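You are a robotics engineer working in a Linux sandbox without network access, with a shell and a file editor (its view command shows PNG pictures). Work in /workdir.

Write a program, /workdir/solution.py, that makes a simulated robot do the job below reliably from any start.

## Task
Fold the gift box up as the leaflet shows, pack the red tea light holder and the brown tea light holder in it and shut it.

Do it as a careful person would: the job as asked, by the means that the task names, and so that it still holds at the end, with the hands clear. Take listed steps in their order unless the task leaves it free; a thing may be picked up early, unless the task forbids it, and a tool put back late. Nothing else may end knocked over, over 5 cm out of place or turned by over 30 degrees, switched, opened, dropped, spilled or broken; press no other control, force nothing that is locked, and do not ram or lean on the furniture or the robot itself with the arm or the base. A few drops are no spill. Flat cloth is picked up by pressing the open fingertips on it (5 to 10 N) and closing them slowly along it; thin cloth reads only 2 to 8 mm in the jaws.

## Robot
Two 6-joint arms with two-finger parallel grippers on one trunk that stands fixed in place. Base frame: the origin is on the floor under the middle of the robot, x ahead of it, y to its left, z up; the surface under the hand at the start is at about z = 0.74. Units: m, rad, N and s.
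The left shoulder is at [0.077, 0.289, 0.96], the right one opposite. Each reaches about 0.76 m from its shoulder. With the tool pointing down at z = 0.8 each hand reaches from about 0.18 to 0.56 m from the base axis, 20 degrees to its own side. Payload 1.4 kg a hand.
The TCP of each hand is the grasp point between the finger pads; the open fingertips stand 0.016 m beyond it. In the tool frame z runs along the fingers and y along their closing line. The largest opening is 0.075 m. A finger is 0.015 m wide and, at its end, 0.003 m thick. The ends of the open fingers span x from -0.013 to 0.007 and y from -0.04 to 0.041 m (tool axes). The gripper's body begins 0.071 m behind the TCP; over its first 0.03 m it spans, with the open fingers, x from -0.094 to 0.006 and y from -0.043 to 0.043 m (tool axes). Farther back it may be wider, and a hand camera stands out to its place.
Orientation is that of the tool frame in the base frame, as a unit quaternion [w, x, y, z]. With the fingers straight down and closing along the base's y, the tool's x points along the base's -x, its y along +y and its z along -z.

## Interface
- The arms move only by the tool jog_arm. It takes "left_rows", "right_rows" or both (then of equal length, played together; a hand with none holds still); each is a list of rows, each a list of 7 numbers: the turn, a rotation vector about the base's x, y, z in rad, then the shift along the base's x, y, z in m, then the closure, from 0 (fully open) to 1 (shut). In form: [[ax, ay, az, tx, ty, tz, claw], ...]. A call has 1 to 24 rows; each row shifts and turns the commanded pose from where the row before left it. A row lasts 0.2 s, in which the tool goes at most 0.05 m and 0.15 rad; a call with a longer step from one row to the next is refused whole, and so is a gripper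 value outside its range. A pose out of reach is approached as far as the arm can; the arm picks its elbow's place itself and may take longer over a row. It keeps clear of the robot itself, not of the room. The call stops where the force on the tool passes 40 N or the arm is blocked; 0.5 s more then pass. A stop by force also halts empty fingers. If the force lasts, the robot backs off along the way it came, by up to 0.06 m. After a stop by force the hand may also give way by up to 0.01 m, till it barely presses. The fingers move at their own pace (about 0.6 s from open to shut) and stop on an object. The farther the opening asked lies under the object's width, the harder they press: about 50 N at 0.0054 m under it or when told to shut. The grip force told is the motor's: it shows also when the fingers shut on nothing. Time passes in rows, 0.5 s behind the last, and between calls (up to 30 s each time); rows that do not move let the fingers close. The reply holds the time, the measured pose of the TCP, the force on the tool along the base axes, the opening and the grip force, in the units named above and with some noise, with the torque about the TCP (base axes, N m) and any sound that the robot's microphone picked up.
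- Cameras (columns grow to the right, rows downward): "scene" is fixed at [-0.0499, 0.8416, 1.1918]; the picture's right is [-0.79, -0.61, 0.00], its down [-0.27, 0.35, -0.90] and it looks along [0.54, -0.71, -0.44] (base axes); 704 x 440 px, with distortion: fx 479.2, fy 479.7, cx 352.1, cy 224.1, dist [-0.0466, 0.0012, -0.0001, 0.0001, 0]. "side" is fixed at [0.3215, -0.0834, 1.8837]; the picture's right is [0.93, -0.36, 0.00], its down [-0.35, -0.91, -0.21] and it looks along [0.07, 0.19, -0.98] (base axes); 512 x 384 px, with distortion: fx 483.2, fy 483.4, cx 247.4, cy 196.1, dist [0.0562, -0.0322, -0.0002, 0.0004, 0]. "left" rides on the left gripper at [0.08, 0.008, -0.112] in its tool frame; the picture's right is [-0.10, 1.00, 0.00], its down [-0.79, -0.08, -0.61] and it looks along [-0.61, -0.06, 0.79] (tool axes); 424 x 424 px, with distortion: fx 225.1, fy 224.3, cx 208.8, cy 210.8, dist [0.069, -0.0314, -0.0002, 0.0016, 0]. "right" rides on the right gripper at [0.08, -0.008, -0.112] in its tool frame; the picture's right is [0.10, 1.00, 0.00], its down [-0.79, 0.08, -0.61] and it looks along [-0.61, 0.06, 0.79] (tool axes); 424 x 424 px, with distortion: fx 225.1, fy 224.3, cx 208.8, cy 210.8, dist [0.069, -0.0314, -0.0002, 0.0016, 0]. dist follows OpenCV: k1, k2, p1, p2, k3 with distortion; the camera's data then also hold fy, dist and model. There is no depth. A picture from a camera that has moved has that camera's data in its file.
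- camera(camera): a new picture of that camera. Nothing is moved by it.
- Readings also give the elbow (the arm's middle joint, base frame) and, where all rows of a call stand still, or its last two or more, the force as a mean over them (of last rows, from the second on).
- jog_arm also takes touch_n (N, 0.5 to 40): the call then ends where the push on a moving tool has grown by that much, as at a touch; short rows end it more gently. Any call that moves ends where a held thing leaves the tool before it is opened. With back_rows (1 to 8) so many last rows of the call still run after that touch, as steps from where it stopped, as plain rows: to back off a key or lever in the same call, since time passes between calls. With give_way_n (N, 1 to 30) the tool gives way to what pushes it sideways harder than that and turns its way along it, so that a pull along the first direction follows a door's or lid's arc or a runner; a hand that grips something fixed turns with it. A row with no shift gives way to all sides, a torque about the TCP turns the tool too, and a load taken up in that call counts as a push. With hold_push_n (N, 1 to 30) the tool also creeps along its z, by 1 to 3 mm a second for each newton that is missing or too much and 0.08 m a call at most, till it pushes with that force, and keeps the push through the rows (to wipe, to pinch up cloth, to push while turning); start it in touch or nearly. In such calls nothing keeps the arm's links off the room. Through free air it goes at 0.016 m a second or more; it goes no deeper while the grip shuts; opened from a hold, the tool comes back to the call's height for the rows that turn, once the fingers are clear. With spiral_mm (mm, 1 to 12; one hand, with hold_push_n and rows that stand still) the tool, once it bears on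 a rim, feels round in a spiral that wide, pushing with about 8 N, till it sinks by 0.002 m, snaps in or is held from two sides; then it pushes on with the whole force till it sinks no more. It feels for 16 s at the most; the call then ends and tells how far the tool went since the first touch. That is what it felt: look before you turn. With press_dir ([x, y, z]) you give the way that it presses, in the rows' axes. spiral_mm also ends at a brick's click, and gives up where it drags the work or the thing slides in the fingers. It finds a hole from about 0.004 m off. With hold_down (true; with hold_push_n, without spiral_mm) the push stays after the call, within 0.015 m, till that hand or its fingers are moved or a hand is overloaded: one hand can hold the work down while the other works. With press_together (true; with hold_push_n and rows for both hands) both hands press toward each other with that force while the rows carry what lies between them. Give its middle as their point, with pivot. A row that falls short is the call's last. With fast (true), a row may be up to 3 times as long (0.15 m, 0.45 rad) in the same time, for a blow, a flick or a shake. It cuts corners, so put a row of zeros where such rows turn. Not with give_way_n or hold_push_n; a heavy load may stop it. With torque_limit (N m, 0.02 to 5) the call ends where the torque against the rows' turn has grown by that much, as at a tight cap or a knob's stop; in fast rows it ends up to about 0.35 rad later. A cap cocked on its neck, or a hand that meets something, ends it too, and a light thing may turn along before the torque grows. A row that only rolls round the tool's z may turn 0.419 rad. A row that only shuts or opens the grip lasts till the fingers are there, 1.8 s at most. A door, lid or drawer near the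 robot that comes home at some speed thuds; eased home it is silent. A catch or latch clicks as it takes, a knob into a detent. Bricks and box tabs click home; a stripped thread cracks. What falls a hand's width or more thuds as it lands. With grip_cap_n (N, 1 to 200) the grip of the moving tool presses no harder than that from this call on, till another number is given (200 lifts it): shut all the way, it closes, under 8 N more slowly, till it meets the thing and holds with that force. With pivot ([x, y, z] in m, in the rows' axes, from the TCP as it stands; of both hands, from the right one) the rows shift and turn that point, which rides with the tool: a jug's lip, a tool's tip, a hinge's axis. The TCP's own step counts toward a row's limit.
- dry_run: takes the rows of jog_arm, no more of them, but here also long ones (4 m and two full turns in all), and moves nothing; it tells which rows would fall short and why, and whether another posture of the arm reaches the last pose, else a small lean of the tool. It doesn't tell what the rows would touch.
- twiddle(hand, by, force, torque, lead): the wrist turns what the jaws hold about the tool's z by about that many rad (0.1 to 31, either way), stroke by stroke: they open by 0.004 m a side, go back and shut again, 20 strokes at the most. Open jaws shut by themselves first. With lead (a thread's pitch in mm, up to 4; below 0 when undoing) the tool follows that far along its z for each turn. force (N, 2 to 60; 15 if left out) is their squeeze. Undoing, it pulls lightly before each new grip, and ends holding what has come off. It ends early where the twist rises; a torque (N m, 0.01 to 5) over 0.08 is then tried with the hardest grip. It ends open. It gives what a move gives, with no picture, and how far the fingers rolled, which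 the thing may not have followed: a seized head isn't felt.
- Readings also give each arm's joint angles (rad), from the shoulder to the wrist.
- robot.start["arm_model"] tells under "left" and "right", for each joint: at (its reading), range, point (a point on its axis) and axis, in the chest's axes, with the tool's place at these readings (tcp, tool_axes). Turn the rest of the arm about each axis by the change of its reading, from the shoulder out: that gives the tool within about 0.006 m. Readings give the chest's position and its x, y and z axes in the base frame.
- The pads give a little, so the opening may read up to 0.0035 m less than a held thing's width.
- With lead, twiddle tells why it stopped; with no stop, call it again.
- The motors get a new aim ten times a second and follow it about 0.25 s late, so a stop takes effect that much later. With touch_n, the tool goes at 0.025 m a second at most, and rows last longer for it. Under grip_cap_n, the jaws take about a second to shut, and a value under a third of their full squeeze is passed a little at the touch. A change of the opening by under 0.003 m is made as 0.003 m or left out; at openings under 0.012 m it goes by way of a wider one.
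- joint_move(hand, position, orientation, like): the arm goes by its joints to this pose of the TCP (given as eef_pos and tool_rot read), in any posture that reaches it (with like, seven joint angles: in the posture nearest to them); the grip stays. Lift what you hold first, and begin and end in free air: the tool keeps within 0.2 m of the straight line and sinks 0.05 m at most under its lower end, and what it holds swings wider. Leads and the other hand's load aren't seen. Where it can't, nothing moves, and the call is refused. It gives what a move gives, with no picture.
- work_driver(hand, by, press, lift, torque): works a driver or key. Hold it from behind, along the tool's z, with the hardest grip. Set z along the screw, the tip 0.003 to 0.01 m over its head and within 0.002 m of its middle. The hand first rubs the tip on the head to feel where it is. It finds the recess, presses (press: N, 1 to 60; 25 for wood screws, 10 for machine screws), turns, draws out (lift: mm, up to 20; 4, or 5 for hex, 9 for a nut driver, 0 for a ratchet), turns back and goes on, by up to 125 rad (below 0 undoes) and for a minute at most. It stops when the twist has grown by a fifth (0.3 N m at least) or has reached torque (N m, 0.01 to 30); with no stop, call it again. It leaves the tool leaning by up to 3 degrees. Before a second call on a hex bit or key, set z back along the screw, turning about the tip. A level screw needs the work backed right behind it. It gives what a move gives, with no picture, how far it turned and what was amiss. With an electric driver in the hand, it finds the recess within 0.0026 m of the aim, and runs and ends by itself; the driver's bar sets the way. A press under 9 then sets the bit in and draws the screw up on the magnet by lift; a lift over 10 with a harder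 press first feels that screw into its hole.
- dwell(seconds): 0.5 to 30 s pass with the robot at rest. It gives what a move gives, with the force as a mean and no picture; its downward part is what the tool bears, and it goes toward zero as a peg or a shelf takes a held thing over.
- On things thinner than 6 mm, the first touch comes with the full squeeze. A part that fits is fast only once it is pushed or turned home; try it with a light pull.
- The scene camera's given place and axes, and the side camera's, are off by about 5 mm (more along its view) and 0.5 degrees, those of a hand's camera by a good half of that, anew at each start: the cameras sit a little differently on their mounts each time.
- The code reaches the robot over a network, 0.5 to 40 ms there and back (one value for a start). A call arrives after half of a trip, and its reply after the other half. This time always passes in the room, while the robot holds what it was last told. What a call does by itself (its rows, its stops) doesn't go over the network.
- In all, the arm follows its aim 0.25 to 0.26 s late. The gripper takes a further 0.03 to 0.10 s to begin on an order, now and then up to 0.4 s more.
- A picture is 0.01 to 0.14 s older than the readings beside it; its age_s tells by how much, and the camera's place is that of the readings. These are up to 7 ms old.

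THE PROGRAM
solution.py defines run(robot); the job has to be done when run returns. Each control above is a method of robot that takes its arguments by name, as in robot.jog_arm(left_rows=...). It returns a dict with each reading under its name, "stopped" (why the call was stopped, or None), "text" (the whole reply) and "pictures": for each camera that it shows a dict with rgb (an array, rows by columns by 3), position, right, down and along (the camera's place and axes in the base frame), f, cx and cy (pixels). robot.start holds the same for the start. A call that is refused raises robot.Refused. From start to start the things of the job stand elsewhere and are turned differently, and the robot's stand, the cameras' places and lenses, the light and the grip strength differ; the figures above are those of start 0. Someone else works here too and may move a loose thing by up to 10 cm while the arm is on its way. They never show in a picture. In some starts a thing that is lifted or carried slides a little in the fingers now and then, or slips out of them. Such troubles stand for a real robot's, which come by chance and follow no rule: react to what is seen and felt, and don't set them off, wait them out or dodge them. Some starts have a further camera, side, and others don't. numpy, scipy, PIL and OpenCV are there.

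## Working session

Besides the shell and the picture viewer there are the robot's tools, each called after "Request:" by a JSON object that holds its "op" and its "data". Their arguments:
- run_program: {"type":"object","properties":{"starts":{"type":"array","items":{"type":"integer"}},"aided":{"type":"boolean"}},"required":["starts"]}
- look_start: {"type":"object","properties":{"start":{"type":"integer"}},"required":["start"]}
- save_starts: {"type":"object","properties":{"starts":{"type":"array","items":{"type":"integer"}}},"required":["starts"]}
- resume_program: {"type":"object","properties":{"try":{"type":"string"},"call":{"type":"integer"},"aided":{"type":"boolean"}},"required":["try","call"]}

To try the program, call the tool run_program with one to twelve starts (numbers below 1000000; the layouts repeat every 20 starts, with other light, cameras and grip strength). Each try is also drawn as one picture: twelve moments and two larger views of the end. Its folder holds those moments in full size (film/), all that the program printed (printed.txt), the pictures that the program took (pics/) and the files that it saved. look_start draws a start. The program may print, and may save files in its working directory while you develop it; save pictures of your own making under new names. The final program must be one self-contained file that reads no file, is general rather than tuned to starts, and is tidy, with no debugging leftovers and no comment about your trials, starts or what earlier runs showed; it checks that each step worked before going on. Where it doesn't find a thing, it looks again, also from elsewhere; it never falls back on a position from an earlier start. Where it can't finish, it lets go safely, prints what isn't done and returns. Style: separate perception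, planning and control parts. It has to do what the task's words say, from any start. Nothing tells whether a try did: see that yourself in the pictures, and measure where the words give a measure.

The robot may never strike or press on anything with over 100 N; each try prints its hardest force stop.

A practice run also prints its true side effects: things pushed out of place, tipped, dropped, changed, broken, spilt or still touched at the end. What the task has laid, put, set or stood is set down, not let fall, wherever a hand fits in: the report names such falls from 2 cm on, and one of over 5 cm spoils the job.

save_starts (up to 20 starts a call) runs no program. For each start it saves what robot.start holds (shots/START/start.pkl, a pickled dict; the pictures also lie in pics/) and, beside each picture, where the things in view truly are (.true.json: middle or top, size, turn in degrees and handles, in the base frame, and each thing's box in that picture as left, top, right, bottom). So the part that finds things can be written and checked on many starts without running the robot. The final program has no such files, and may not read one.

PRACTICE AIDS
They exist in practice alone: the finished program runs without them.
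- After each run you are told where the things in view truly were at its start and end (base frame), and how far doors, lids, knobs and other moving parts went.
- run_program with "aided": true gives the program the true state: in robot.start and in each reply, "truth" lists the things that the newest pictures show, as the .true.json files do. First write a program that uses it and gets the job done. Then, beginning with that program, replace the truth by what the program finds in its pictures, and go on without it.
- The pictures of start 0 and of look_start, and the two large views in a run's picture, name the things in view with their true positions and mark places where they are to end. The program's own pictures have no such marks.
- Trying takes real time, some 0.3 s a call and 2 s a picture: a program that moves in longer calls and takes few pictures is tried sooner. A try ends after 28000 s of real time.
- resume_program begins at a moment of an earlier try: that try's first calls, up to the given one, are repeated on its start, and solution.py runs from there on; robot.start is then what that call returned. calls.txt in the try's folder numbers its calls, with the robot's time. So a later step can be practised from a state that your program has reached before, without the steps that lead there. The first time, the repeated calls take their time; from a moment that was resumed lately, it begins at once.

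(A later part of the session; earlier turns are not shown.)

```bash
cd /workdir && cat src/30_tracker.py
```

```text
# ======================================================================================
# Perception
# ======================================================================================

class View:
    """One picture with its lens, and the filtered images that the searches use."""

    def __init__(self, picture):
        self.data = picture
        self.rgb = picture["rgb"].astype(np.float32)
        axes = np.array([picture["right"], picture["down"], picture["along"]]).T
        self.pose = frame(Rotation.from_matrix(axes).as_matrix(), 1000 * np.array(picture["position"]))
        self.usable = np.ones(self.rgb.shape[:2], np.uint8)
        soft = cv2.GaussianBlur(self.rgb, (0, 0), 0.8)
        self.warmth = (soft[..., 0] - soft[..., 2]) / (soft[..., 0] + soft[..., 2] + 120)
        self.light = np.log(soft[..., 0] + 12)
        soft = np.log(cv2.GaussianBlur(self.rgb, (0, 0), 1.0) + 4)
        self.hue = soft[..., [0, 2]] - soft[..., [1]]
        self.redness = self.table = self.card = self.wax = self.wood = None

    def table_colour(self):
        """Hue and lightness of the table, which is the greenest large area."""
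        colours = np.dstack([self.hue, self.light])[(self.usable > 0) & (self.light > 3.7)][::7]
        colour = np.median(colours[colours[:, 0] <= np.percentile(colours[:, 0], 6)], 0)
        for _ in range(4):
            colour = np.median(colours[np.linalg.norm((colours - colour)[:, :2], axis=1) < 0.04], 0)
        return colour

    def classify(self, table_colour):
        """Sort the pixels by how their colour differs from the table's."""
        red, blue = np.moveaxis(self.hue - table_colour[:2], -1, 0)
        self.redness, shown = red, self.usable > 0
        self.table = shown & (np.hypot(red, blue / 1.4) < 0.052)
        self.card = shown & (red > 0.17) & (red < 0.4) & (abs(blue + 0.19 + 1.25 * (red - 0.245)) < 0.085)
        self.wax = shown & (np.hypot(red - 0.1, blue - 0.02) < 0.1) & (self.light > table_colour[2] + 0.25)
        self.wood = shown & ~self.card & (red + 0.5 * blue > 0.14) & ~self.wax

    def project(self, points):
        """Pixels of points given in the camera's frame."""
        p = self.data
        k1, k2, p1, p2, k3 = p["dist"]
        depth = np.maximum(points[..., 2], 1.0)
        x, y = points[..., 0] / depth, points[..., 1] / depth
        r = np.minimum(x * x + y * y, 2.0)
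        gain = 1 + r * (k1 + r * (k2 + r * k3))
        return np.stack([p["f"] * (x * gain + 2 * p1 * x * y + p2 * (r + 2 * x * x)) + p["cx"],
                         p["fy"] * (y * gain + p1 * (r + 2 * y * y) + 2 * p2 * x * y) + p["cy"]], -1)

    def pixels(self, points):
        """Pixels of points given in the base frame."""
        return self.project(place(inverse(self.pose), points))

    def rays(self, pixels):
        p = self.data
        lens = np.array([[p["f"], 0, p["cx"]], [0, p["fy"], p["cy"]], [0, 0, 1.0]])
        flat = cv2.undistortPoints(np.asarray(pixels, float).reshape(-1, 1, 2), lens, np.array(p["dist"], float))
        return np.c_[flat.reshape(-1, 2), np.ones(len(flat))]

    def on_plane(self, pixels, height):
        rays = self.rays(pixels) @ self.pose[:3, :3].T
        return self.pose[:3, 3] + rays * ((height - self.pose[2, 3]) / rays[:, 2:])

    def sample(self, image, pixels, order=1, outside=0):
        return map_coordinates(image, [pixels[..., 1], pixels[..., 0]], order=order, cval=outside)

    def from_above(self, image, centre, height, cell, count):
        """An image of this view redrawn on a level square of count by count cells; rows run along y."""
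        steps = (np.arange(count) - count // 2) * cell
        x, y = np.meshgrid(centre[0] + steps, centre[1] + steps)
        pixels = self.pixels(np.dstack([x, y, np.full_like(x, height)])).astype(np.float32)
        return cv2.remap(image.astype(np.float32), pixels, None, cv2.INTER_LINEAR)


class HandView(View):
    """A picture from a hand's camera, with the arm's joint readings and the camera's place on the hand."""

    def __init__(self, picture, side, reading, hand):
        super().__init__(picture)
        self.side, self.reading, self.mount = side, reading, inverse(hand) @ self.pose

    def _hide(self, corners):
        hull = cv2.convexHull(self.project(carry(inverse(self.mount), corners)).clip(-2000, 2000).astype(np.int32))
        cv2.fillConvexPoly(self.usable, hull, 0)
        cv2.polylines(self.usable, [hull], True, 0, 10)

    def hide_own_hand(self, opening):
        for finger in (-1, 1):
            corners = [(7, 0, 16), (7, 3, 16), (-5, 0, 16), (7, 11, -20), (7, 33, -60), (7, 0, -60),
                       (-40, 0, -20), (-40, 11, -20), (-90, 0, -56), (-90, 30, -56)]
            self._hide((corners + Y * opening / 2) * [1, finger, 1])
        self._hide([(x, y, z) for x in (8, -95) for y in (-50, 50) for z in (-61, -85)])
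        self.usable[int(self.project(place(inverse(self.mount), (8, 0, -75)))[1]):] = 0

    def hide_spheres(self, centres, radii):
        for centre, radius in zip(carry(inverse(self.pose), centres), radii):
            if centre[2] > radius and np.hypot(*centre[:2]) < 1.6 * centre[2]:
                size = self.data["f"] * (radius + 8) * np.linalg.norm(centre) / centre[2] ** 2
                cv2.circle(self.usable, tuple(int(c) for c in self.project(centre)), int(size), 0, -1)


def find_fingertips(view):
    """Pixels of the two open fingers' tips, found where their dark outline ends."""
    grey, zoom, tips = cv2.GaussianBlur(view.rgb.max(2), (0, 0), 0.7), 4, []
    for finger in (-1, 1):
        tip, root = view.project(carry(inverse(view.mount), [(4, finger * 38.5, 16), (2, finger * 39.5, -5)]))
        along, (left, top) = unit(tip - root), (int(tip[0]) - 22, int(tip[1]) - 20)
        patch = cv2.resize(grey[top:top + 50, left:left + 44], None, fx=zoom, fy=zoom,
                           interpolation=cv2.INTER_CUBIC)
        level, dark = cv2.threshold(patch.astype(np.uint8), 0, 1, cv2.THRESH_BINARY_INV + cv2.THRESH_OTSU)
        level = min(level, (np.median(patch[dark > 0]) + np.percentile(patch[dark == 0], 20)) / 2)
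        labels = cv2.connectedComponents((patch < level).astype(np.uint8))[1]
        if not labels[-1].any():
            return None
        rows, columns = np.nonzero(labels == np.bincount(labels[-1][labels[-1] > 0]).argmax())
        outline = (np.c_[columns, rows] + 0.5) / zoom - 0.5 + (left, top)
        reach = outline @ along
        end = outline[reach > reach.max() - 1.5].mean(0)
        tips.append(end + along * (reach.max() - end @ along))
    return np.array(tips)


def mount_shift(view):
    """How far the camera sits from its given place on the hand; None if the tips are unclear."""
    seen = find_fingertips(view)
    if seen is None:
        return None
    tips, shift = np.array([(TIP_X, -38.5, TIP_Z), (TIP_X, 38.5, TIP_Z)]), np.zeros(3)

    def miss(s):
        return (view.project(carry(inverse(view.mount), tips - s)) - seen).ravel()

    for _ in range(4):
        slope = np.array([miss(shift + step) - miss(shift) for step in np.eye(3)]).T
        shift -= np.linalg.solve(slope.T @ slope + 0.02 * np.eye(3), slope.T @ miss(shift) + 0.02 * shift)
    return shift if abs(miss(shift)).max() < 1.2 and abs(shift).max() < 7 else None


class Edges:
    """The edges of the box that one view should show, and how each of them should look."""

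    OUTLINE, DARK_BAND, SHADE_STEP, FLAT_CREASE, THIN_WALL = range(5)
    TRUST = np.array([1.0, 0.6, 0.4, 0.3, 0.5])

    def __init__(self, view, poses, chosen=slice(None)):
        panel, crease = BLANK.edge_panel[chosen], BLANK.edge_crease[chosen]
        eye, axes = view.pose[:3, 3], poses[panel, :3, :3]
        middle, out = place(poses[panel], BLANK.edge_point[chosen]), rotate(axes, BLANK.edge_out[chosen])
        normal, other = axes[..., 2], poses[BLANK.parent[panel], :3, 2]
        sight, along = unit(middle - eye), np.cross(normal, out)
        across = unit(np.cross(along, sight))
        across *= np.where(dot(across, out) < 0, -1, 1)[:, None]
        hits, shares = BLANK.first_hit(poses, eye, np.r_[middle, middle - 3 * across, middle + 4 * across])
        (_, inner, outer), share = hits.reshape(3, -1), shares[:len(panel)]
        distance = np.linalg.norm(middle - eye, axis=1)
        facing = -np.sign(dot(normal, sight))[:, None]
        flat = dot(normal, other) > 0.96
        cut_shown = (dot(out, sight) < 0) & (abs(dot(normal, across)) > 0.3)
        level_with = (dot(normal, poses[outer, :3, 2]) > 0.98) & (abs(shares[-len(panel):] - 1) * distance < 8)
        kind = np.select([(inner < 0) & (outer < 0), (inner < 0) | (outer < 0), panel == 0, crease & flat,
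                          crease, cut_shown | level_with],
                         [self.THIN_WALL, self.OUTLINE, self.DARK_BAND, self.FLAT_CREASE,
                          self.SHADE_STEP, self.DARK_BAND], self.SHADE_STEP)
        across *= np.where(inner < 0, -1, 1)[:, None]
        bisector = (normal + other) / np.maximum(1 + dot(normal, other), 0.7)[:, None]
        offset = np.select(
            [c[:, None] for c in (kind == self.THIN_WALL, crease & (kind == self.OUTLINE),
                                  crease & (dot(bisector, sight) < 0), crease,
                                  level_with & (kind == self.DARK_BAND), kind == self.DARK_BAND)],
            [0 * out, across, bisector, -unit(bisector), out + facing * normal, 0 * out], facing * normal)
        points = middle + HALF_CARD * offset
        local = place(inverse(view.pose), points)
        pixel = view.project(local)
        tangent = unit(view.pixels(points + along) - pixel)
        step = view.pixels(points + across) - pixel
        direction = tangent[:, ::-1] * (1, -1)
        direction *= np.sign(dot(direction, step))[:, None]
        scale = dot(direction, step)
        shown = ((np.minimum(share, 2) - 1) * distance > -3.5) & (local[:, 2] > 30) & (scale > 0.3)
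        shown &= (abs(dot(along, sight)) < 0.95) & (view.sample(view.usable, pixel, 0) > 0)
        self.view, self.panel, self.kind = view, panel[shown], kind[shown]
        self.flat_point = place(inverse(poses)[panel], points)[shown]
        self.pixel, self.direction, self.scale = pixel[shown], direction[shown], scale[shown]

    def strength(self, reach):
        """Offsets across each edge, and how strongly the picture shows that edge at each (1: just seen)."""
        offsets = np.arange(-reach - 5, reach + 5.1, 0.5)
        line = self.pixel[:, None] + self.direction[:, None] * offsets[:, None]
        tangent = self.direction[:, None, ::-1] * (1, -1)
        warmth, light = (np.mean([self.view.sample(image, line + k * tangent, 1, np.nan) for k in (-1.5, 0, 1.5)], 0)
                         for image in (self.view.warmth, self.view.light))
        count = len(offsets) - 20

        def at(profile, pixels):
            return profile[:, 10 + 2 * pixels:10 + 2 * pixels + count]

        def valley(profile, width):
            return np.minimum(at(profile, -width), at(profile, width)) - at(profile, 0)

        wide = (self.scale > 1.2)[:, None]
        looks = [(at(warmth, -1) - at(warmth, 1)) / 0.03,
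                 np.where(wide, valley(light, 5), valley(light, 3)) / 0.07,
                 abs(at(light, -1) - at(light, 1)) / 0.05,
                 valley(light, 5) / 0.02,
                 np.where(wide, valley(-warmth, 5), valley(-warmth, 3)) / 0.025]
        strength = np.nan_to_num(np.choose(self.kind[:, None], looks))
        return offsets[10:-10], strength * self.view.sample(self.view.usable, line[:, 10:-10], 0)

    def match(self, reach):
        """Which edges were found within reach, and at which pixels."""
        offsets, strength = self.strength(reach + 0.5)
        before, here, after = strength[:, :-2], strength[:, 1:-1], strength[:, 2:]
        peak = (here > 1) & (here >= before) & (here >= after) & (before > 0) & (after > 0)
        merit = np.where(peak, np.minimum(here, 4) * (1 - 0.5 * abs(offsets[1:-1]) / reach), 0)
        rows, best = np.arange(len(merit)), merit.argmax(1)
        a, b, c = before[rows, best], here[rows, best], after[rows, best]
        offset = offsets[1:-1][best] + 0.25 * np.clip((a - c) / np.minimum(a - 2 * b + c, -1e-9), -1, 1)
        return merit.max(1, initial=0) > 0, self.pixel + self.direction * offset[:, None]

    def support(self):
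        """For each edge, how well the picture bears it out where it stands: from below 0 to 1."""
        return self.TRUST[self.kind] * (np.clip(self.strength(1.0)[1].max(1, initial=0) / 2.5, 0, 1) - 0.3)


def draw_box(poses, to_pixels, shape):
    """The box's silhouette in an image, given the mapping from points to its pixels."""
    image = np.zeros(shape, np.uint8)
    for pose, corners in zip(poses, BLANK.corners):
        cv2.fillPoly(image, [np.round(to_pixels(carry(pose, corners)).clip(-9999, 9999)).astype(np.int32)], 1)
    return image


def overlap(view, poses):
    """How well the box's silhouette covers the card and spares the table, from 0 to 1."""
    box = draw_box(poses, view.pixels, view.usable.shape) > 0
    near = cv2.dilate(box.astype(np.uint8), np.ones((61, 61), np.uint8)) > 0
    return (box & view.card).sum() / (((box & view.table) | (near & view.card)).sum() + 300)


def search_box(views, poses, reach, turns):
    """The motion over the table, within reach and among the turns, that best lays the box on the card seen."""
    cell, count, middle = 4.0, 200, poses[0, :3, 3]
    margin, scores = int(reach / cell), 0

    def shadow(eye):
        def to_pixels(points):
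            rays = points - eye
            ground = eye + rays * (middle[2] - eye[2]) / np.minimum(rays[:, 2:], -30)
            return (ground - middle)[:, :2] / cell + count // 2
        return to_pixels

    spins = pivot(spin(Z, turns), middle)
    for view in views:
        evidence = view.from_above(1.0 * view.card - view.table, middle, middle[2], cell, count + 2 * margin)
        drawings = [draw_box(motion @ poses, shadow(view.pose[:3, 3]), (count, count)) for motion in spins]
        scores += np.array([cv2.matchTemplate(evidence, d.astype(np.float32), cv2.TM_CCORR) for d in drawings])
    k, row, column = np.unravel_index(scores.argmax(), scores.shape)
    return frame(origin=(cell * (column - margin), cell * (row - margin), 0)) @ spins[k]


class Tracker:
    """Keeps the box's pose, its fold angles and the arms' reading errors in one estimate.

    The state holds x, y and yaw of the box, an angle for each panel, six joint offsets for
    each arm and, for the hand that looked last, a small shift and turn that the offsets
    leave unexplained.
    """

    ANGLES = slice(3, 3 + len(BLANK.names))
    OFFSETS = {"left": slice(18, 24), "right": slice(24, 30)}
    SLACK = slice(30, 36)
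    SLACK_SPREAD = np.r_[[0.008] * 3, [2.0] * 3]
    PIXEL_NOISE = 2.5
    GOOD_FIT = 0.5

    def __init__(self, arms):
        self.arms = arms
        self.state = np.zeros(36)
        self.covariance = np.diag(np.r_[100, 100, 1, [0.002] * 15, [0.04] * 12, self.SLACK_SPREAD] ** 2)
        self.correction = {side: np.eye(4) for side in SIDES}

    @property
    def box(self):
        return self._box(self.state)

    @staticmethod
    def _box(state):
        return frame(turn(Z, state[2]), (state[0], state[1], TABLE + HALF_CARD))

    def panel_poses(self, state=None):
        state = self.state if state is None else state
        return BLANK.fold(self._box(state), state[self.ANGLES])

    def angle(self, name):
        return np.degrees(self.state[3 + BLANK.index[name]])

    def doubt(self, name):
        i = 3 + BLANK.index[name]
        return np.degrees(np.sqrt(self.covariance[i, i]))

    def _restart(self, indices, values, spreads):
        self.state[indices] = values
        self.covariance[indices, :] = self.covariance[:, indices] = 0
        self.covariance[indices, indices] = np.square(spreads)

    def expect_angle(self, name, degrees, spread):
        self._restart([3 + BLANK.index[name]], np.radians(degrees), np.radians(spread))

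    def expect_box(self, pose, millimetres, degrees):
        self._restart([0, 1, 2], (*pose[:2, 3], np.arctan2(pose[1, 0], pose[0, 0])),
                      (millimetres, millimetres, np.radians(degrees)))

    def loosen(self, millimetres, degrees, names=(), spread=0.0):
        """Allow for the box having shifted, and the named panels having turned."""
        indices = [0, 1, 2] + [3 + BLANK.index[name] for name in names]
        self.covariance[indices, indices] += np.r_[millimetres, millimetres,
                                                   np.radians([degrees] + [spread] * len(names))] ** 2

    def hand_pose(self, side, reading):
        """Where a hand truly is at these joint readings."""
        return self.correction[side] @ self.arms[side].pose(reading + self.state[self.OFFSETS[side]])

    def joints_for(self, side, pose):
        """The true joint angles and the readings at which a hand stands at this pose."""
        q = self.arms[side].solve(inverse(self.correction[side]) @ pose)
        return q, q - self.state[self.OFFSETS[side]]

    def camera_pose(self, view):
        return self.hand_pose(view.side, view.reading) @ view.mount

    def _place_camera(self, state, view):
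        """Give a view the pose that a state implies; returns the hand's pose."""
        pose, slack = self.arms[view.side].pose(view.reading + state[self.OFFSETS[view.side]]), state[self.SLACK]
        hand = frame(Rotation.from_rotvec(slack[:3]).as_matrix() @ pose[:3, :3], pose[:3, 3] + slack[3:])
        view.pose = hand @ view.mount
        return hand

    def _linearise(self, state, edges, targets):
        """Misses of the matched edges in pixels, and their slopes along the state."""
        view, poses, offsets = edges.view, self.panel_poses(state), self.OFFSETS[edges.view.side]
        hand = self._place_camera(state, view)
        points = place(poses[edges.panel], edges.flat_point)
        pixel = view.pixels(points)
        pull = np.stack([dot(view.pixels(points + step) - pixel, edges.direction) for step in np.eye(3)], 1)
        moment = np.cross(points, pull)

        def turning(axes, through):
            return moment @ axes.T - pull @ np.cross(axes, through).T

        slopes = np.zeros((len(points), len(state)))
        slopes[:, :2], slopes[:, 2:3] = pull[:, :2], turning(Z[None], poses[0, :3, 3])
        slopes[:, self.ANGLES] = BLANK.moved_by[edges.panel] * turning(
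            rotate(poses[:, :3, :3], BLANK.axis), place(poses, BLANK.origin))
        slopes[:, offsets] = -turning(*self.arms[view.side].joint_lines(view.reading + state[offsets]))
        slopes[:, self.SLACK] = -np.c_[turning(np.eye(3), hand[:3, 3]), pull]
        return dot(pixel - targets, edges.direction), slopes

    def _pull(self, state, edges, targets, weight, scale, prior):
        """Draw the edges to their targets, discounting misses beyond a scale; returns state and information."""
        for _ in range(4):
            miss, slopes = self._linearise(state, edges, targets)
            weighted = slopes.T * weight / (1 + (miss / scale) ** 2)
            information = prior + weighted @ slopes
            state = state - np.linalg.solve(information, weighted @ miss + prior @ (state - self.state))
        self._place_camera(state, edges.view)
        return state, information

    def _settle(self, state, reaches, view, prior, trust):
        self._place_camera(state, view)
        for reach in reaches:
            edges = Edges(view, self.panel_poses(state))
            found, targets = edges.match(reach)
            weight = found * edges.TRUST[edges.kind] * trust[edges.panel] / self.PIXEL_NOISE ** 2
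            if reach > 8:
                weight *= np.where(edges.kind == edges.OUTLINE, 1, 0.1)
            state, information = self._pull(state, edges, targets, weight, max(0.7, reach / 4), prior)
        return state, information

    def _scan(self, state, view, i):
        """The angle of panel i that the picture bears out best."""
        expected, spread = self.state[3 + i], np.sqrt(self.covariance[3 + i, 3 + i])
        trials = expected + np.arange(-2.5 * spread, 2.5 * spread, np.radians(1.5))
        trial, merits = state.copy(), []
        for trial[3 + i] in trials:
            edges = Edges(view, self.panel_poses(trial), BLANK.moved_by[BLANK.edge_panel, i])
            merits.append(edges.support().sum() - 0.7 * ((trial[3 + i] - expected) / spread) ** 2)
        return trials[np.argmax(merits)]

    def _searched(self, reach, view, prior):
        """The likeliest state in which the box covers the card that the view shows."""
        poses = self.panel_poses()
        self._place_camera(self.state, view)
        for share in (1, 0.4, 0.15):
            poses = search_box([view], poses, share * reach, np.linspace(-1, 1, 13) * share * reach / 4) @ poses
        edges = Edges(view, poses)
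        return self._pull(self.state, edges, edges.pixel, 1 / self.PIXEL_NOISE ** 2, np.inf, prior)[0]

    def _fit(self, state, reaches, view, prior):
        """One attempt from a first guess: its quality, state and information."""
        vague = [i for i, name in enumerate(BLANK.names) if self.doubt(name) > 4]
        state, _ = self._settle(state, reaches, view, prior, 1 - 0.95 * BLANK.moved_by[:, vague].any(1))
        for i in vague:
            state[3 + i] = self._scan(state, view, i)
        state, information = self._settle(state, (5, 3, 2.5), view, prior, np.ones(len(BLANK.names)))
        edges = Edges(view, self.panel_poses(state))
        outline = edges.match(2.0)[0][edges.kind == edges.OUTLINE]
        return outline.sum() / (len(outline) + 10), state, information

    def observe(self, view, search=0.0):
        """Fit the estimate to a hand camera's view, if need be searching so far round for the box.

        Tells whether most of the outline is found where the fit puts it; a poor fit is not taken over.
        """
        self._restart(np.arange(30, 36), 0, self.SLACK_SPREAD)
        side, prior, fits = view.side, np.linalg.inv(self.covariance), []
        first = self._searched(search, view, prior) if search else self.state
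        for reaches in ((10, 6), (28, 20, 12, 7)):
            fits.append(self._fit(first, reaches, view, prior))
            if fits[-1][0] > 0.8:
                break
        self.quality, state, information = max(fits, key=lambda fit: fit[0])
        if self.quality > self.GOOD_FIT:
            self.state, self.covariance = state, np.linalg.inv(information)
            self.correction[side] = self._place_camera(state, view) @ inverse(
                self.arms[side].pose(view.reading + state[self.OFFSETS[side]]))
        view.pose = self.camera_pose(view)
        return self.quality > self.GOOD_FIT

    def doubt_after(self, view, names):
        """The greatest doubt about the named angles that a view from these joint readings would leave."""
        self._place_camera(self.state, view)
        edges = Edges(view, self.panel_poses())
        slopes = self._linearise(self.state, edges, edges.pixel)[1]
        weight = edges.TRUST[edges.kind] ** 3 / self.PIXEL_NOISE ** 2
        covariance = self.covariance + np.diag(np.r_[np.zeros(30), self.SLACK_SPREAD ** 2])
        variances = np.diag(np.linalg.inv(np.linalg.inv(covariance) + slopes.T * weight @ slopes))
        return np.degrees(np.sqrt(variances[[3 + BLANK.index[name] for name in names]])).max(initial=0)
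```

```bash
cd /workdir && cat src/60_control.py src/40_scene.py
```

```text
# ======================================================================================
# Control
# ======================================================================================

class Halted(Exception):
    """The robot stopped a move or could not follow it."""


class Body:
    """Moves the arms to aims and takes pictures, keeping the tracker in step."""

    def __init__(self, robot):
        self.robot, self.reply = robot, robot.start
        self.arms = {side: Arm(robot.start["arm_model"][side], robot.start["chest position"]) for side in SIDES}
        self.tracker = Tracker(self.arms)
        self.planner = Planner(self.tracker)
        self.command = {side: self.read_pose(side) for side in SIDES}
        self.wanted_opening = {side: OPEN for side in SIDES}
        self.mount_shifts = {side: [] for side in SIDES}
        self.table_colours = {side: [] for side in SIDES}
        self.lenses = {}
        self.clicks = 0

    def read_pose(self, side):
        w, x, y, z = self.reply[side + "_tool_rot"]
        return frame(Rotation.from_quat([x, y, z, w]).as_matrix(), 1000 * np.array(self.reply[side + "_eef_pos"]))

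    def reading(self, side):
        """The joint angles as read, less what the links give under the present load."""
        q, aimed = self.arms[side].solve(np.array([self.read_pose(side), self.command[side]]))
        if np.isnan(q).any():
            return np.array(self.reply[side + "_joint angles"])[Arm.JOINTS]
        return q - Arm.FLEX * np.nan_to_num(aimed - q)

    def opening(self, side):
        return 1000 * self.reply[side + "_gripper_width"]

    def pose(self, side):
        return self.tracker.hand_pose(side, self.reading(side))

    def here(self, side):
        return Aim(self.pose(side), self.wanted_opening[side])

    def force(self, side, point):
        """The force that a point of the tool exerts, judged by how far the joints trail their aim."""
        arm, q = self.arms[side], self.reading(side)
        torque = Arm.STIFFNESS * (arm.solve(self.command[side]) - q) / (1 + Arm.FLEX)
        weight = 1 / np.array([0.4, 0.7, 0.5, 0.06, 0.06, 0.08])
        leverage = arm.leverage(q, place(arm.pose(q), point))
        return np.linalg.lstsq(leverage * weight[:, None], np.nan_to_num(torque) * weight, rcond=None)[0]

    def _rows(self, paths, step):
        """Rows for each hand that take it through its aims, in step with the other hand."""
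        goals = {side: self.arms[side].pose(self.planner.joints(side, aims)[1]) for side, aims in paths.items()}
        if np.isnan(list(goals.values())).any():
            raise Halted("an aim is out of reach")
        rows = {side: [] for side in paths}
        for k in range(len(next(iter(paths.values())))):
            ways = {side: np.r_[rotation_vector(goals[side][k, :3, :3] @ self.command[side][:3, :3].T),
                                (goals[side][k, :3, 3] - self.command[side][:3, 3]) / 1000] for side in paths}
            count = 1 + int(max(max(np.linalg.norm(way[:3]) / 0.14, np.linalg.norm(way[3:]) * 1000 / step)
                                for way in ways.values()))
            for side, aims in paths.items():
                for opening in np.linspace(self.wanted_opening[side], aims[k].opening, count + 1)[1:]:
                    rows[side].append(np.r_[ways[side] / count, np.clip(1 - opening / OPEN, 0, 1)].tolist())
                self.command[side], self.wanted_opening[side] = goals[side][k], aims[k].opening
        return rows

    def move_together(self, paths, step=8.0, grip=None):
        """Take hands through their aims, by at most `step` a row, with the grip limited to `grip` newtons."""
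        rows = self._rows(paths, step)
        options = {} if grip is None else {"grip_cap_n": grip}
        for first in range(0, len(next(iter(rows.values()))), 24):
            self.reply = self.robot.jog_arm(**{side + "_rows": rows[side][first:first + 24] for side in rows}, **options)
            self.clicks += self.reply.get("heard", "").count("click")
            trouble = self.reply["stopped"] or next((v for k, v in self.reply.items() if "reach" in k), None)
            if trouble:
                self.command.update({side: self.read_pose(side) for side in paths})
                raise Halted(trouble)

    def move(self, side, aims, step=8.0, grip=None):
        self.move_together({side: aims}, step, grip)

    def servo(self, aims, limit, step=6.0):
        """Go to an aim with each hand, leading it by what it now trails, up to about `limit` newtons."""
        paths = {}
        for side, aim in aims.items():
            arm, reading = self.arms[side], self.reading(side)
            most = limit * np.linalg.norm(arm.leverage(reading, place(arm.pose(reading), aim.point)), axis=1)
            lead = np.clip(arm.solve(self.command[side]) - reading, -most / Arm.STIFFNESS, most / Arm.STIFFNESS)
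            pose = self.tracker.hand_pose(side, self.tracker.joints_for(side, aim.pose)[1] + lead)
            paths[side] = [Aim(pose, aim.opening, point=aim.point)]
        self.move_together(paths, step)

    def glide(self, side, aims, step=20.0):
        """Move through free air; the next move then starts from where the hand has truly come to rest."""
        self.move(side, aims, step)
        self.command[side] = self.read_pose(side)

    def settle(self, side, aim, step=20.0):
        """Go through free air to an aim and correct what the joints' friction leaves."""
        for _ in range(3):
            self.glide(side, [aim], step)
            if np.linalg.norm(place(self.pose(side), aim.point) - place(aim.pose, aim.point)) < 2.0:
                break

    def rise(self, side, height=75.0):
        """Lift a hand straight up until its fingertips are that high above the table."""
        here = self.here(side)
        lowest = carry(here.pose, fingertip(np.array([-1, 1]), self.opening(side)))[:, 2].min()
        if lowest < TABLE + height - 8:
            self.glide(side, [here.raised(TABLE + height - lowest)])

    def _route(self, side, aim):
        second, arm = other(side), self.arms[other(side)]
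        joints = np.array([self.reading(second), arm.solve(self.command[second])])
        spheres = arm.spheres(np.where(np.isnan(joints), joints[0], joints), self.opening(second))
        opening = max(aim.opening, self.opening(side))
        return self.planner.route(side, self.reading(side), aim, opening, spheres.reshape(-1, 3))

    def travel(self, side, aim, make_way=True):
        """Go through free air to an aim, if need be after sending the other arm out of the way."""
        for attempt in range(3):
            try:
                self.rise(side)
                route, room = self._route(side, aim)
                if make_way and (room < 0.6 or attempt):
                    self.park(other(side))
                    route, room = self._route(side, aim)
                if room > 0:
                    return self.glide(side, route, 45.0)
            except Halted:
                pass
        raise Halted("no free way")

    def wait(self, seconds):
        if seconds >= 0.5:
            self.reply = self.robot.dwell(seconds=float(min(seconds, 30)))

    def view(self, side):
        """A new picture from a hand's camera."""
        picture, second = self.robot.camera(camera=side)["pictures"][side], other(side)
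        view = HandView(picture, side, self.reading(side), self.read_pose(side))
        shifts, colours = self.mount_shifts[side], self.table_colours[side]
        if self.opening(side) > OPEN - 0.5 and len(shifts) < 7 and self.pose(side)[2, 3] > TABLE + 50:
            shifts += [shift for shift in [mount_shift(view)] if shift is not None]
        if shifts:
            view.mount = frame(origin=np.median(shifts, 0)) @ view.mount
        view.pose = self.tracker.camera_pose(view)
        view.hide_own_hand(self.opening(side))
        if side not in self.lenses:
            self.lenses[side] = deepcopy(view)
        true = self.reading(second) + self.tracker.state[Tracker.OFFSETS[second]]
        view.hide_spheres(self.arms[second].spheres(true, self.opening(second)), SPHERE_RADII)
        if len(colours) < 5:
            colours.append(view.table_colour())
        view.classify(np.median(colours, 0))
        return view

    def view_of(self, target, sides=SIDES, **where):
        """A picture of a point of the table from above."""
        options = self.planner.rate_card_room(viewing_options(np.array(target, float), **where), spare=2)
        plan = self.planner.choose(options, sides=sides)
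        if plan.side is None:
            raise Halted("no place to look from")
        self.travel(plan.side, plan.work.aims[0])
        return self.view(plan.side)

    def park(self, side):
        way = 1 if side == "left" else -1
        aim = tip_aim(np.eye(4), (235, way * 520, 925), spin(Z, way * 55 + 90) @ attitude(1), OPEN)
        if np.linalg.norm(aim.pose[:3, 3] - self.pose(side)[:3, 3]) > 30:
            self.travel(side, aim, make_way=False)

    def let_go(self, side):
        """Ease a hand off whatever it touches, open it a little and lift it clear."""
        for _ in range(3):
            try:
                self.command[side] = self.read_pose(side)
                loose = Aim(self.pose(side), min(max(self.opening(side) + 12, self.wanted_opening[side]), OPEN))
                self.glide(side, [loose] * 4 + [loose.backed(12)], 8)
                self.rise(side)
                return self.glide(side, [Aim(self.pose(side), OPEN)] * 3)
            except Halted:
                pass


HOLDER_RADIUS = 28.5
HOLDER_HEIGHT = 19.0


@dataclass
class Holder:
    """A tea light holder as one view shows it; `foot` is the middle of its underside."""

    colour: str
    foot: np.ndarray
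    clarity: float


def find_holders(view, centre, reach):
    """The holders within reach of a point, at its level: white wax in a ring of red or brown wood."""
    cell, height = 1.5, centre[2] + HOLDER_HEIGHT - 1
    count = 2 * int((reach + 45) / cell)
    wax, wood, ground, shown, red = (view.from_above(image, centre, height, cell, count) for image in
                                     (view.wax, view.wood, view.table | view.card, view.usable, view.redness))
    radius = np.hypot(*np.mgrid[-30:31, -30:31]) * cell

    def share(image, inner, outer):
        band = (radius >= inner) & (radius < outer)
        return cv2.filter2D(image, -1, np.float32(band / band.sum()))

    clarity = share(wax, 0, 15) * share(wood, 22, 26) * (share(shown, 19, 24) > 0.93) * (share(ground, 35, 45) > 0.3)
    holders, (rows, columns) = [], np.ogrid[:count, :count]
    while clarity.max() > 0.5:
        row, column = np.unravel_index(clarity.argmax(), clarity.shape)
        distance = np.hypot(rows - row, columns - column) * cell
        moments = cv2.moments(wax * (distance < 25))
        middle = np.array([moments["m10"], moments["m01"]]) / moments["m00"]
        colour = "red" if np.percentile(red[(distance > 22) & (distance < 26)], 70) > 0.55 else "brown"
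        holders.append(Holder(colour, centre + np.r_[(middle - count // 2) * cell, 0], clarity.max()))
        clarity[distance < 45] = 0
    return holders


class Room:
    """What stands on the table round the box, as a height for every spot.

    Until it has been surveyed, the whole table counts as crowded and the leaflets as near.
    """

    CELL = 5.0
    CORNER = np.array([60.0, -800.0, TABLE])
    SHAPE = (140, 340, 70)
    CROWDED = 150.0
    LEAFLET_SLOPE = 2.6
    LEAFLET_HEIGHT = 300.0

    def __init__(self):
        self.x, self.y, self.z = (low + self.CELL * np.arange(n) for low, n in zip(self.CORNER, self.SHAPE))
        self.front = 230.0
        self.heights = np.maximum(self.CROWDED, self._bank(np.full(len(self.y), 455.0)))
        self.furnish([])

    def _bank(self, foot):
        return np.clip((self.x[:, None] - foot) * self.LEAFLET_SLOPE, 0, self.LEAFLET_HEIGHT)

    def _round(self, point, radius):
        return np.hypot(self.x[:, None] - point[0], self.y - point[1]) < radius

    def survey(self, views, poses, holders):
        """Carve away all space through which some view shows bare table or the blank."""
        levels = np.arange(0, self.CROWDED + 1, 10)
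        points = np.stack(np.meshgrid(self.x, self.y, TABLE + levels, indexing="ij"), -1)
        free, table = np.zeros(points.shape[:3], bool), np.zeros(points.shape[:2], bool)
        free[..., -1] = True
        for view in views:
            blank = cv2.dilate(draw_box(poses, view.pixels, view.usable.shape), np.ones((9, 9), np.uint8)) > 0
            bare = cv2.medianBlur(np.uint8(view.table | (view.card & blank)), 3)
            bare = cv2.morphologyEx(bare, cv2.MORPH_CLOSE, np.ones((4, 4), np.uint8))
            pixels = view.pixels(points)
            free |= view.sample(cv2.erode(bare, np.ones((5, 5), np.uint8)), pixels, 0) > 0
            table |= view.sample(cv2.medianBlur(np.uint8(view.table), 5), pixels[:, :, 0], 0) > 0
        heights = levels[free.argmax(-1)]
        self.front = np.percentile(self.x[table.argmax(0)][table.sum(0) > 20], 25)
        blank = draw_box(poses, lambda p: (p - self.CORNER)[:, 1::-1] / self.CELL, heights.shape)
        heights[cv2.dilate(blank, np.ones((3, 3), np.uint8)) > 0] = 0
        for holder in holders:
            heights[self._round(holder.foot, HOLDER_RADIUS + np.where(heights > 30, 17, 32))] = 0
        first, foot = self.x[(heights == 0).argmax(0)], self.x[::-1][(heights[::-1] == 0).argmax(0)]
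        heights = np.where(self.x[:, None] > foot, self._bank(foot), heights)
        heights[self.x[:, None] < np.clip(first, self.front + 20, self.front + 60)] = 0
        self.heights = heights
        self.furnish(holders)

    def furnish(self, holders):
        """Work out the distance from every point to the things, these holders included."""
        heights = self.heights.copy()
        for holder in holders:
            heights[self._round(holder.foot, HOLDER_RADIUS)] = HOLDER_HEIGHT + 2
        self.distance = np.uint8(distance_transform_edt(self.z - TABLE >= heights[..., None], self.CELL).clip(0, 255))

    def clearance(self, points):
        cells = ((points - self.CORNER) / self.CELL + 0.5).astype(int).clip(0, np.array(self.SHAPE) - 1)
        return self.distance[cells[..., 0], cells[..., 1], cells[..., 2]].astype(float)
```

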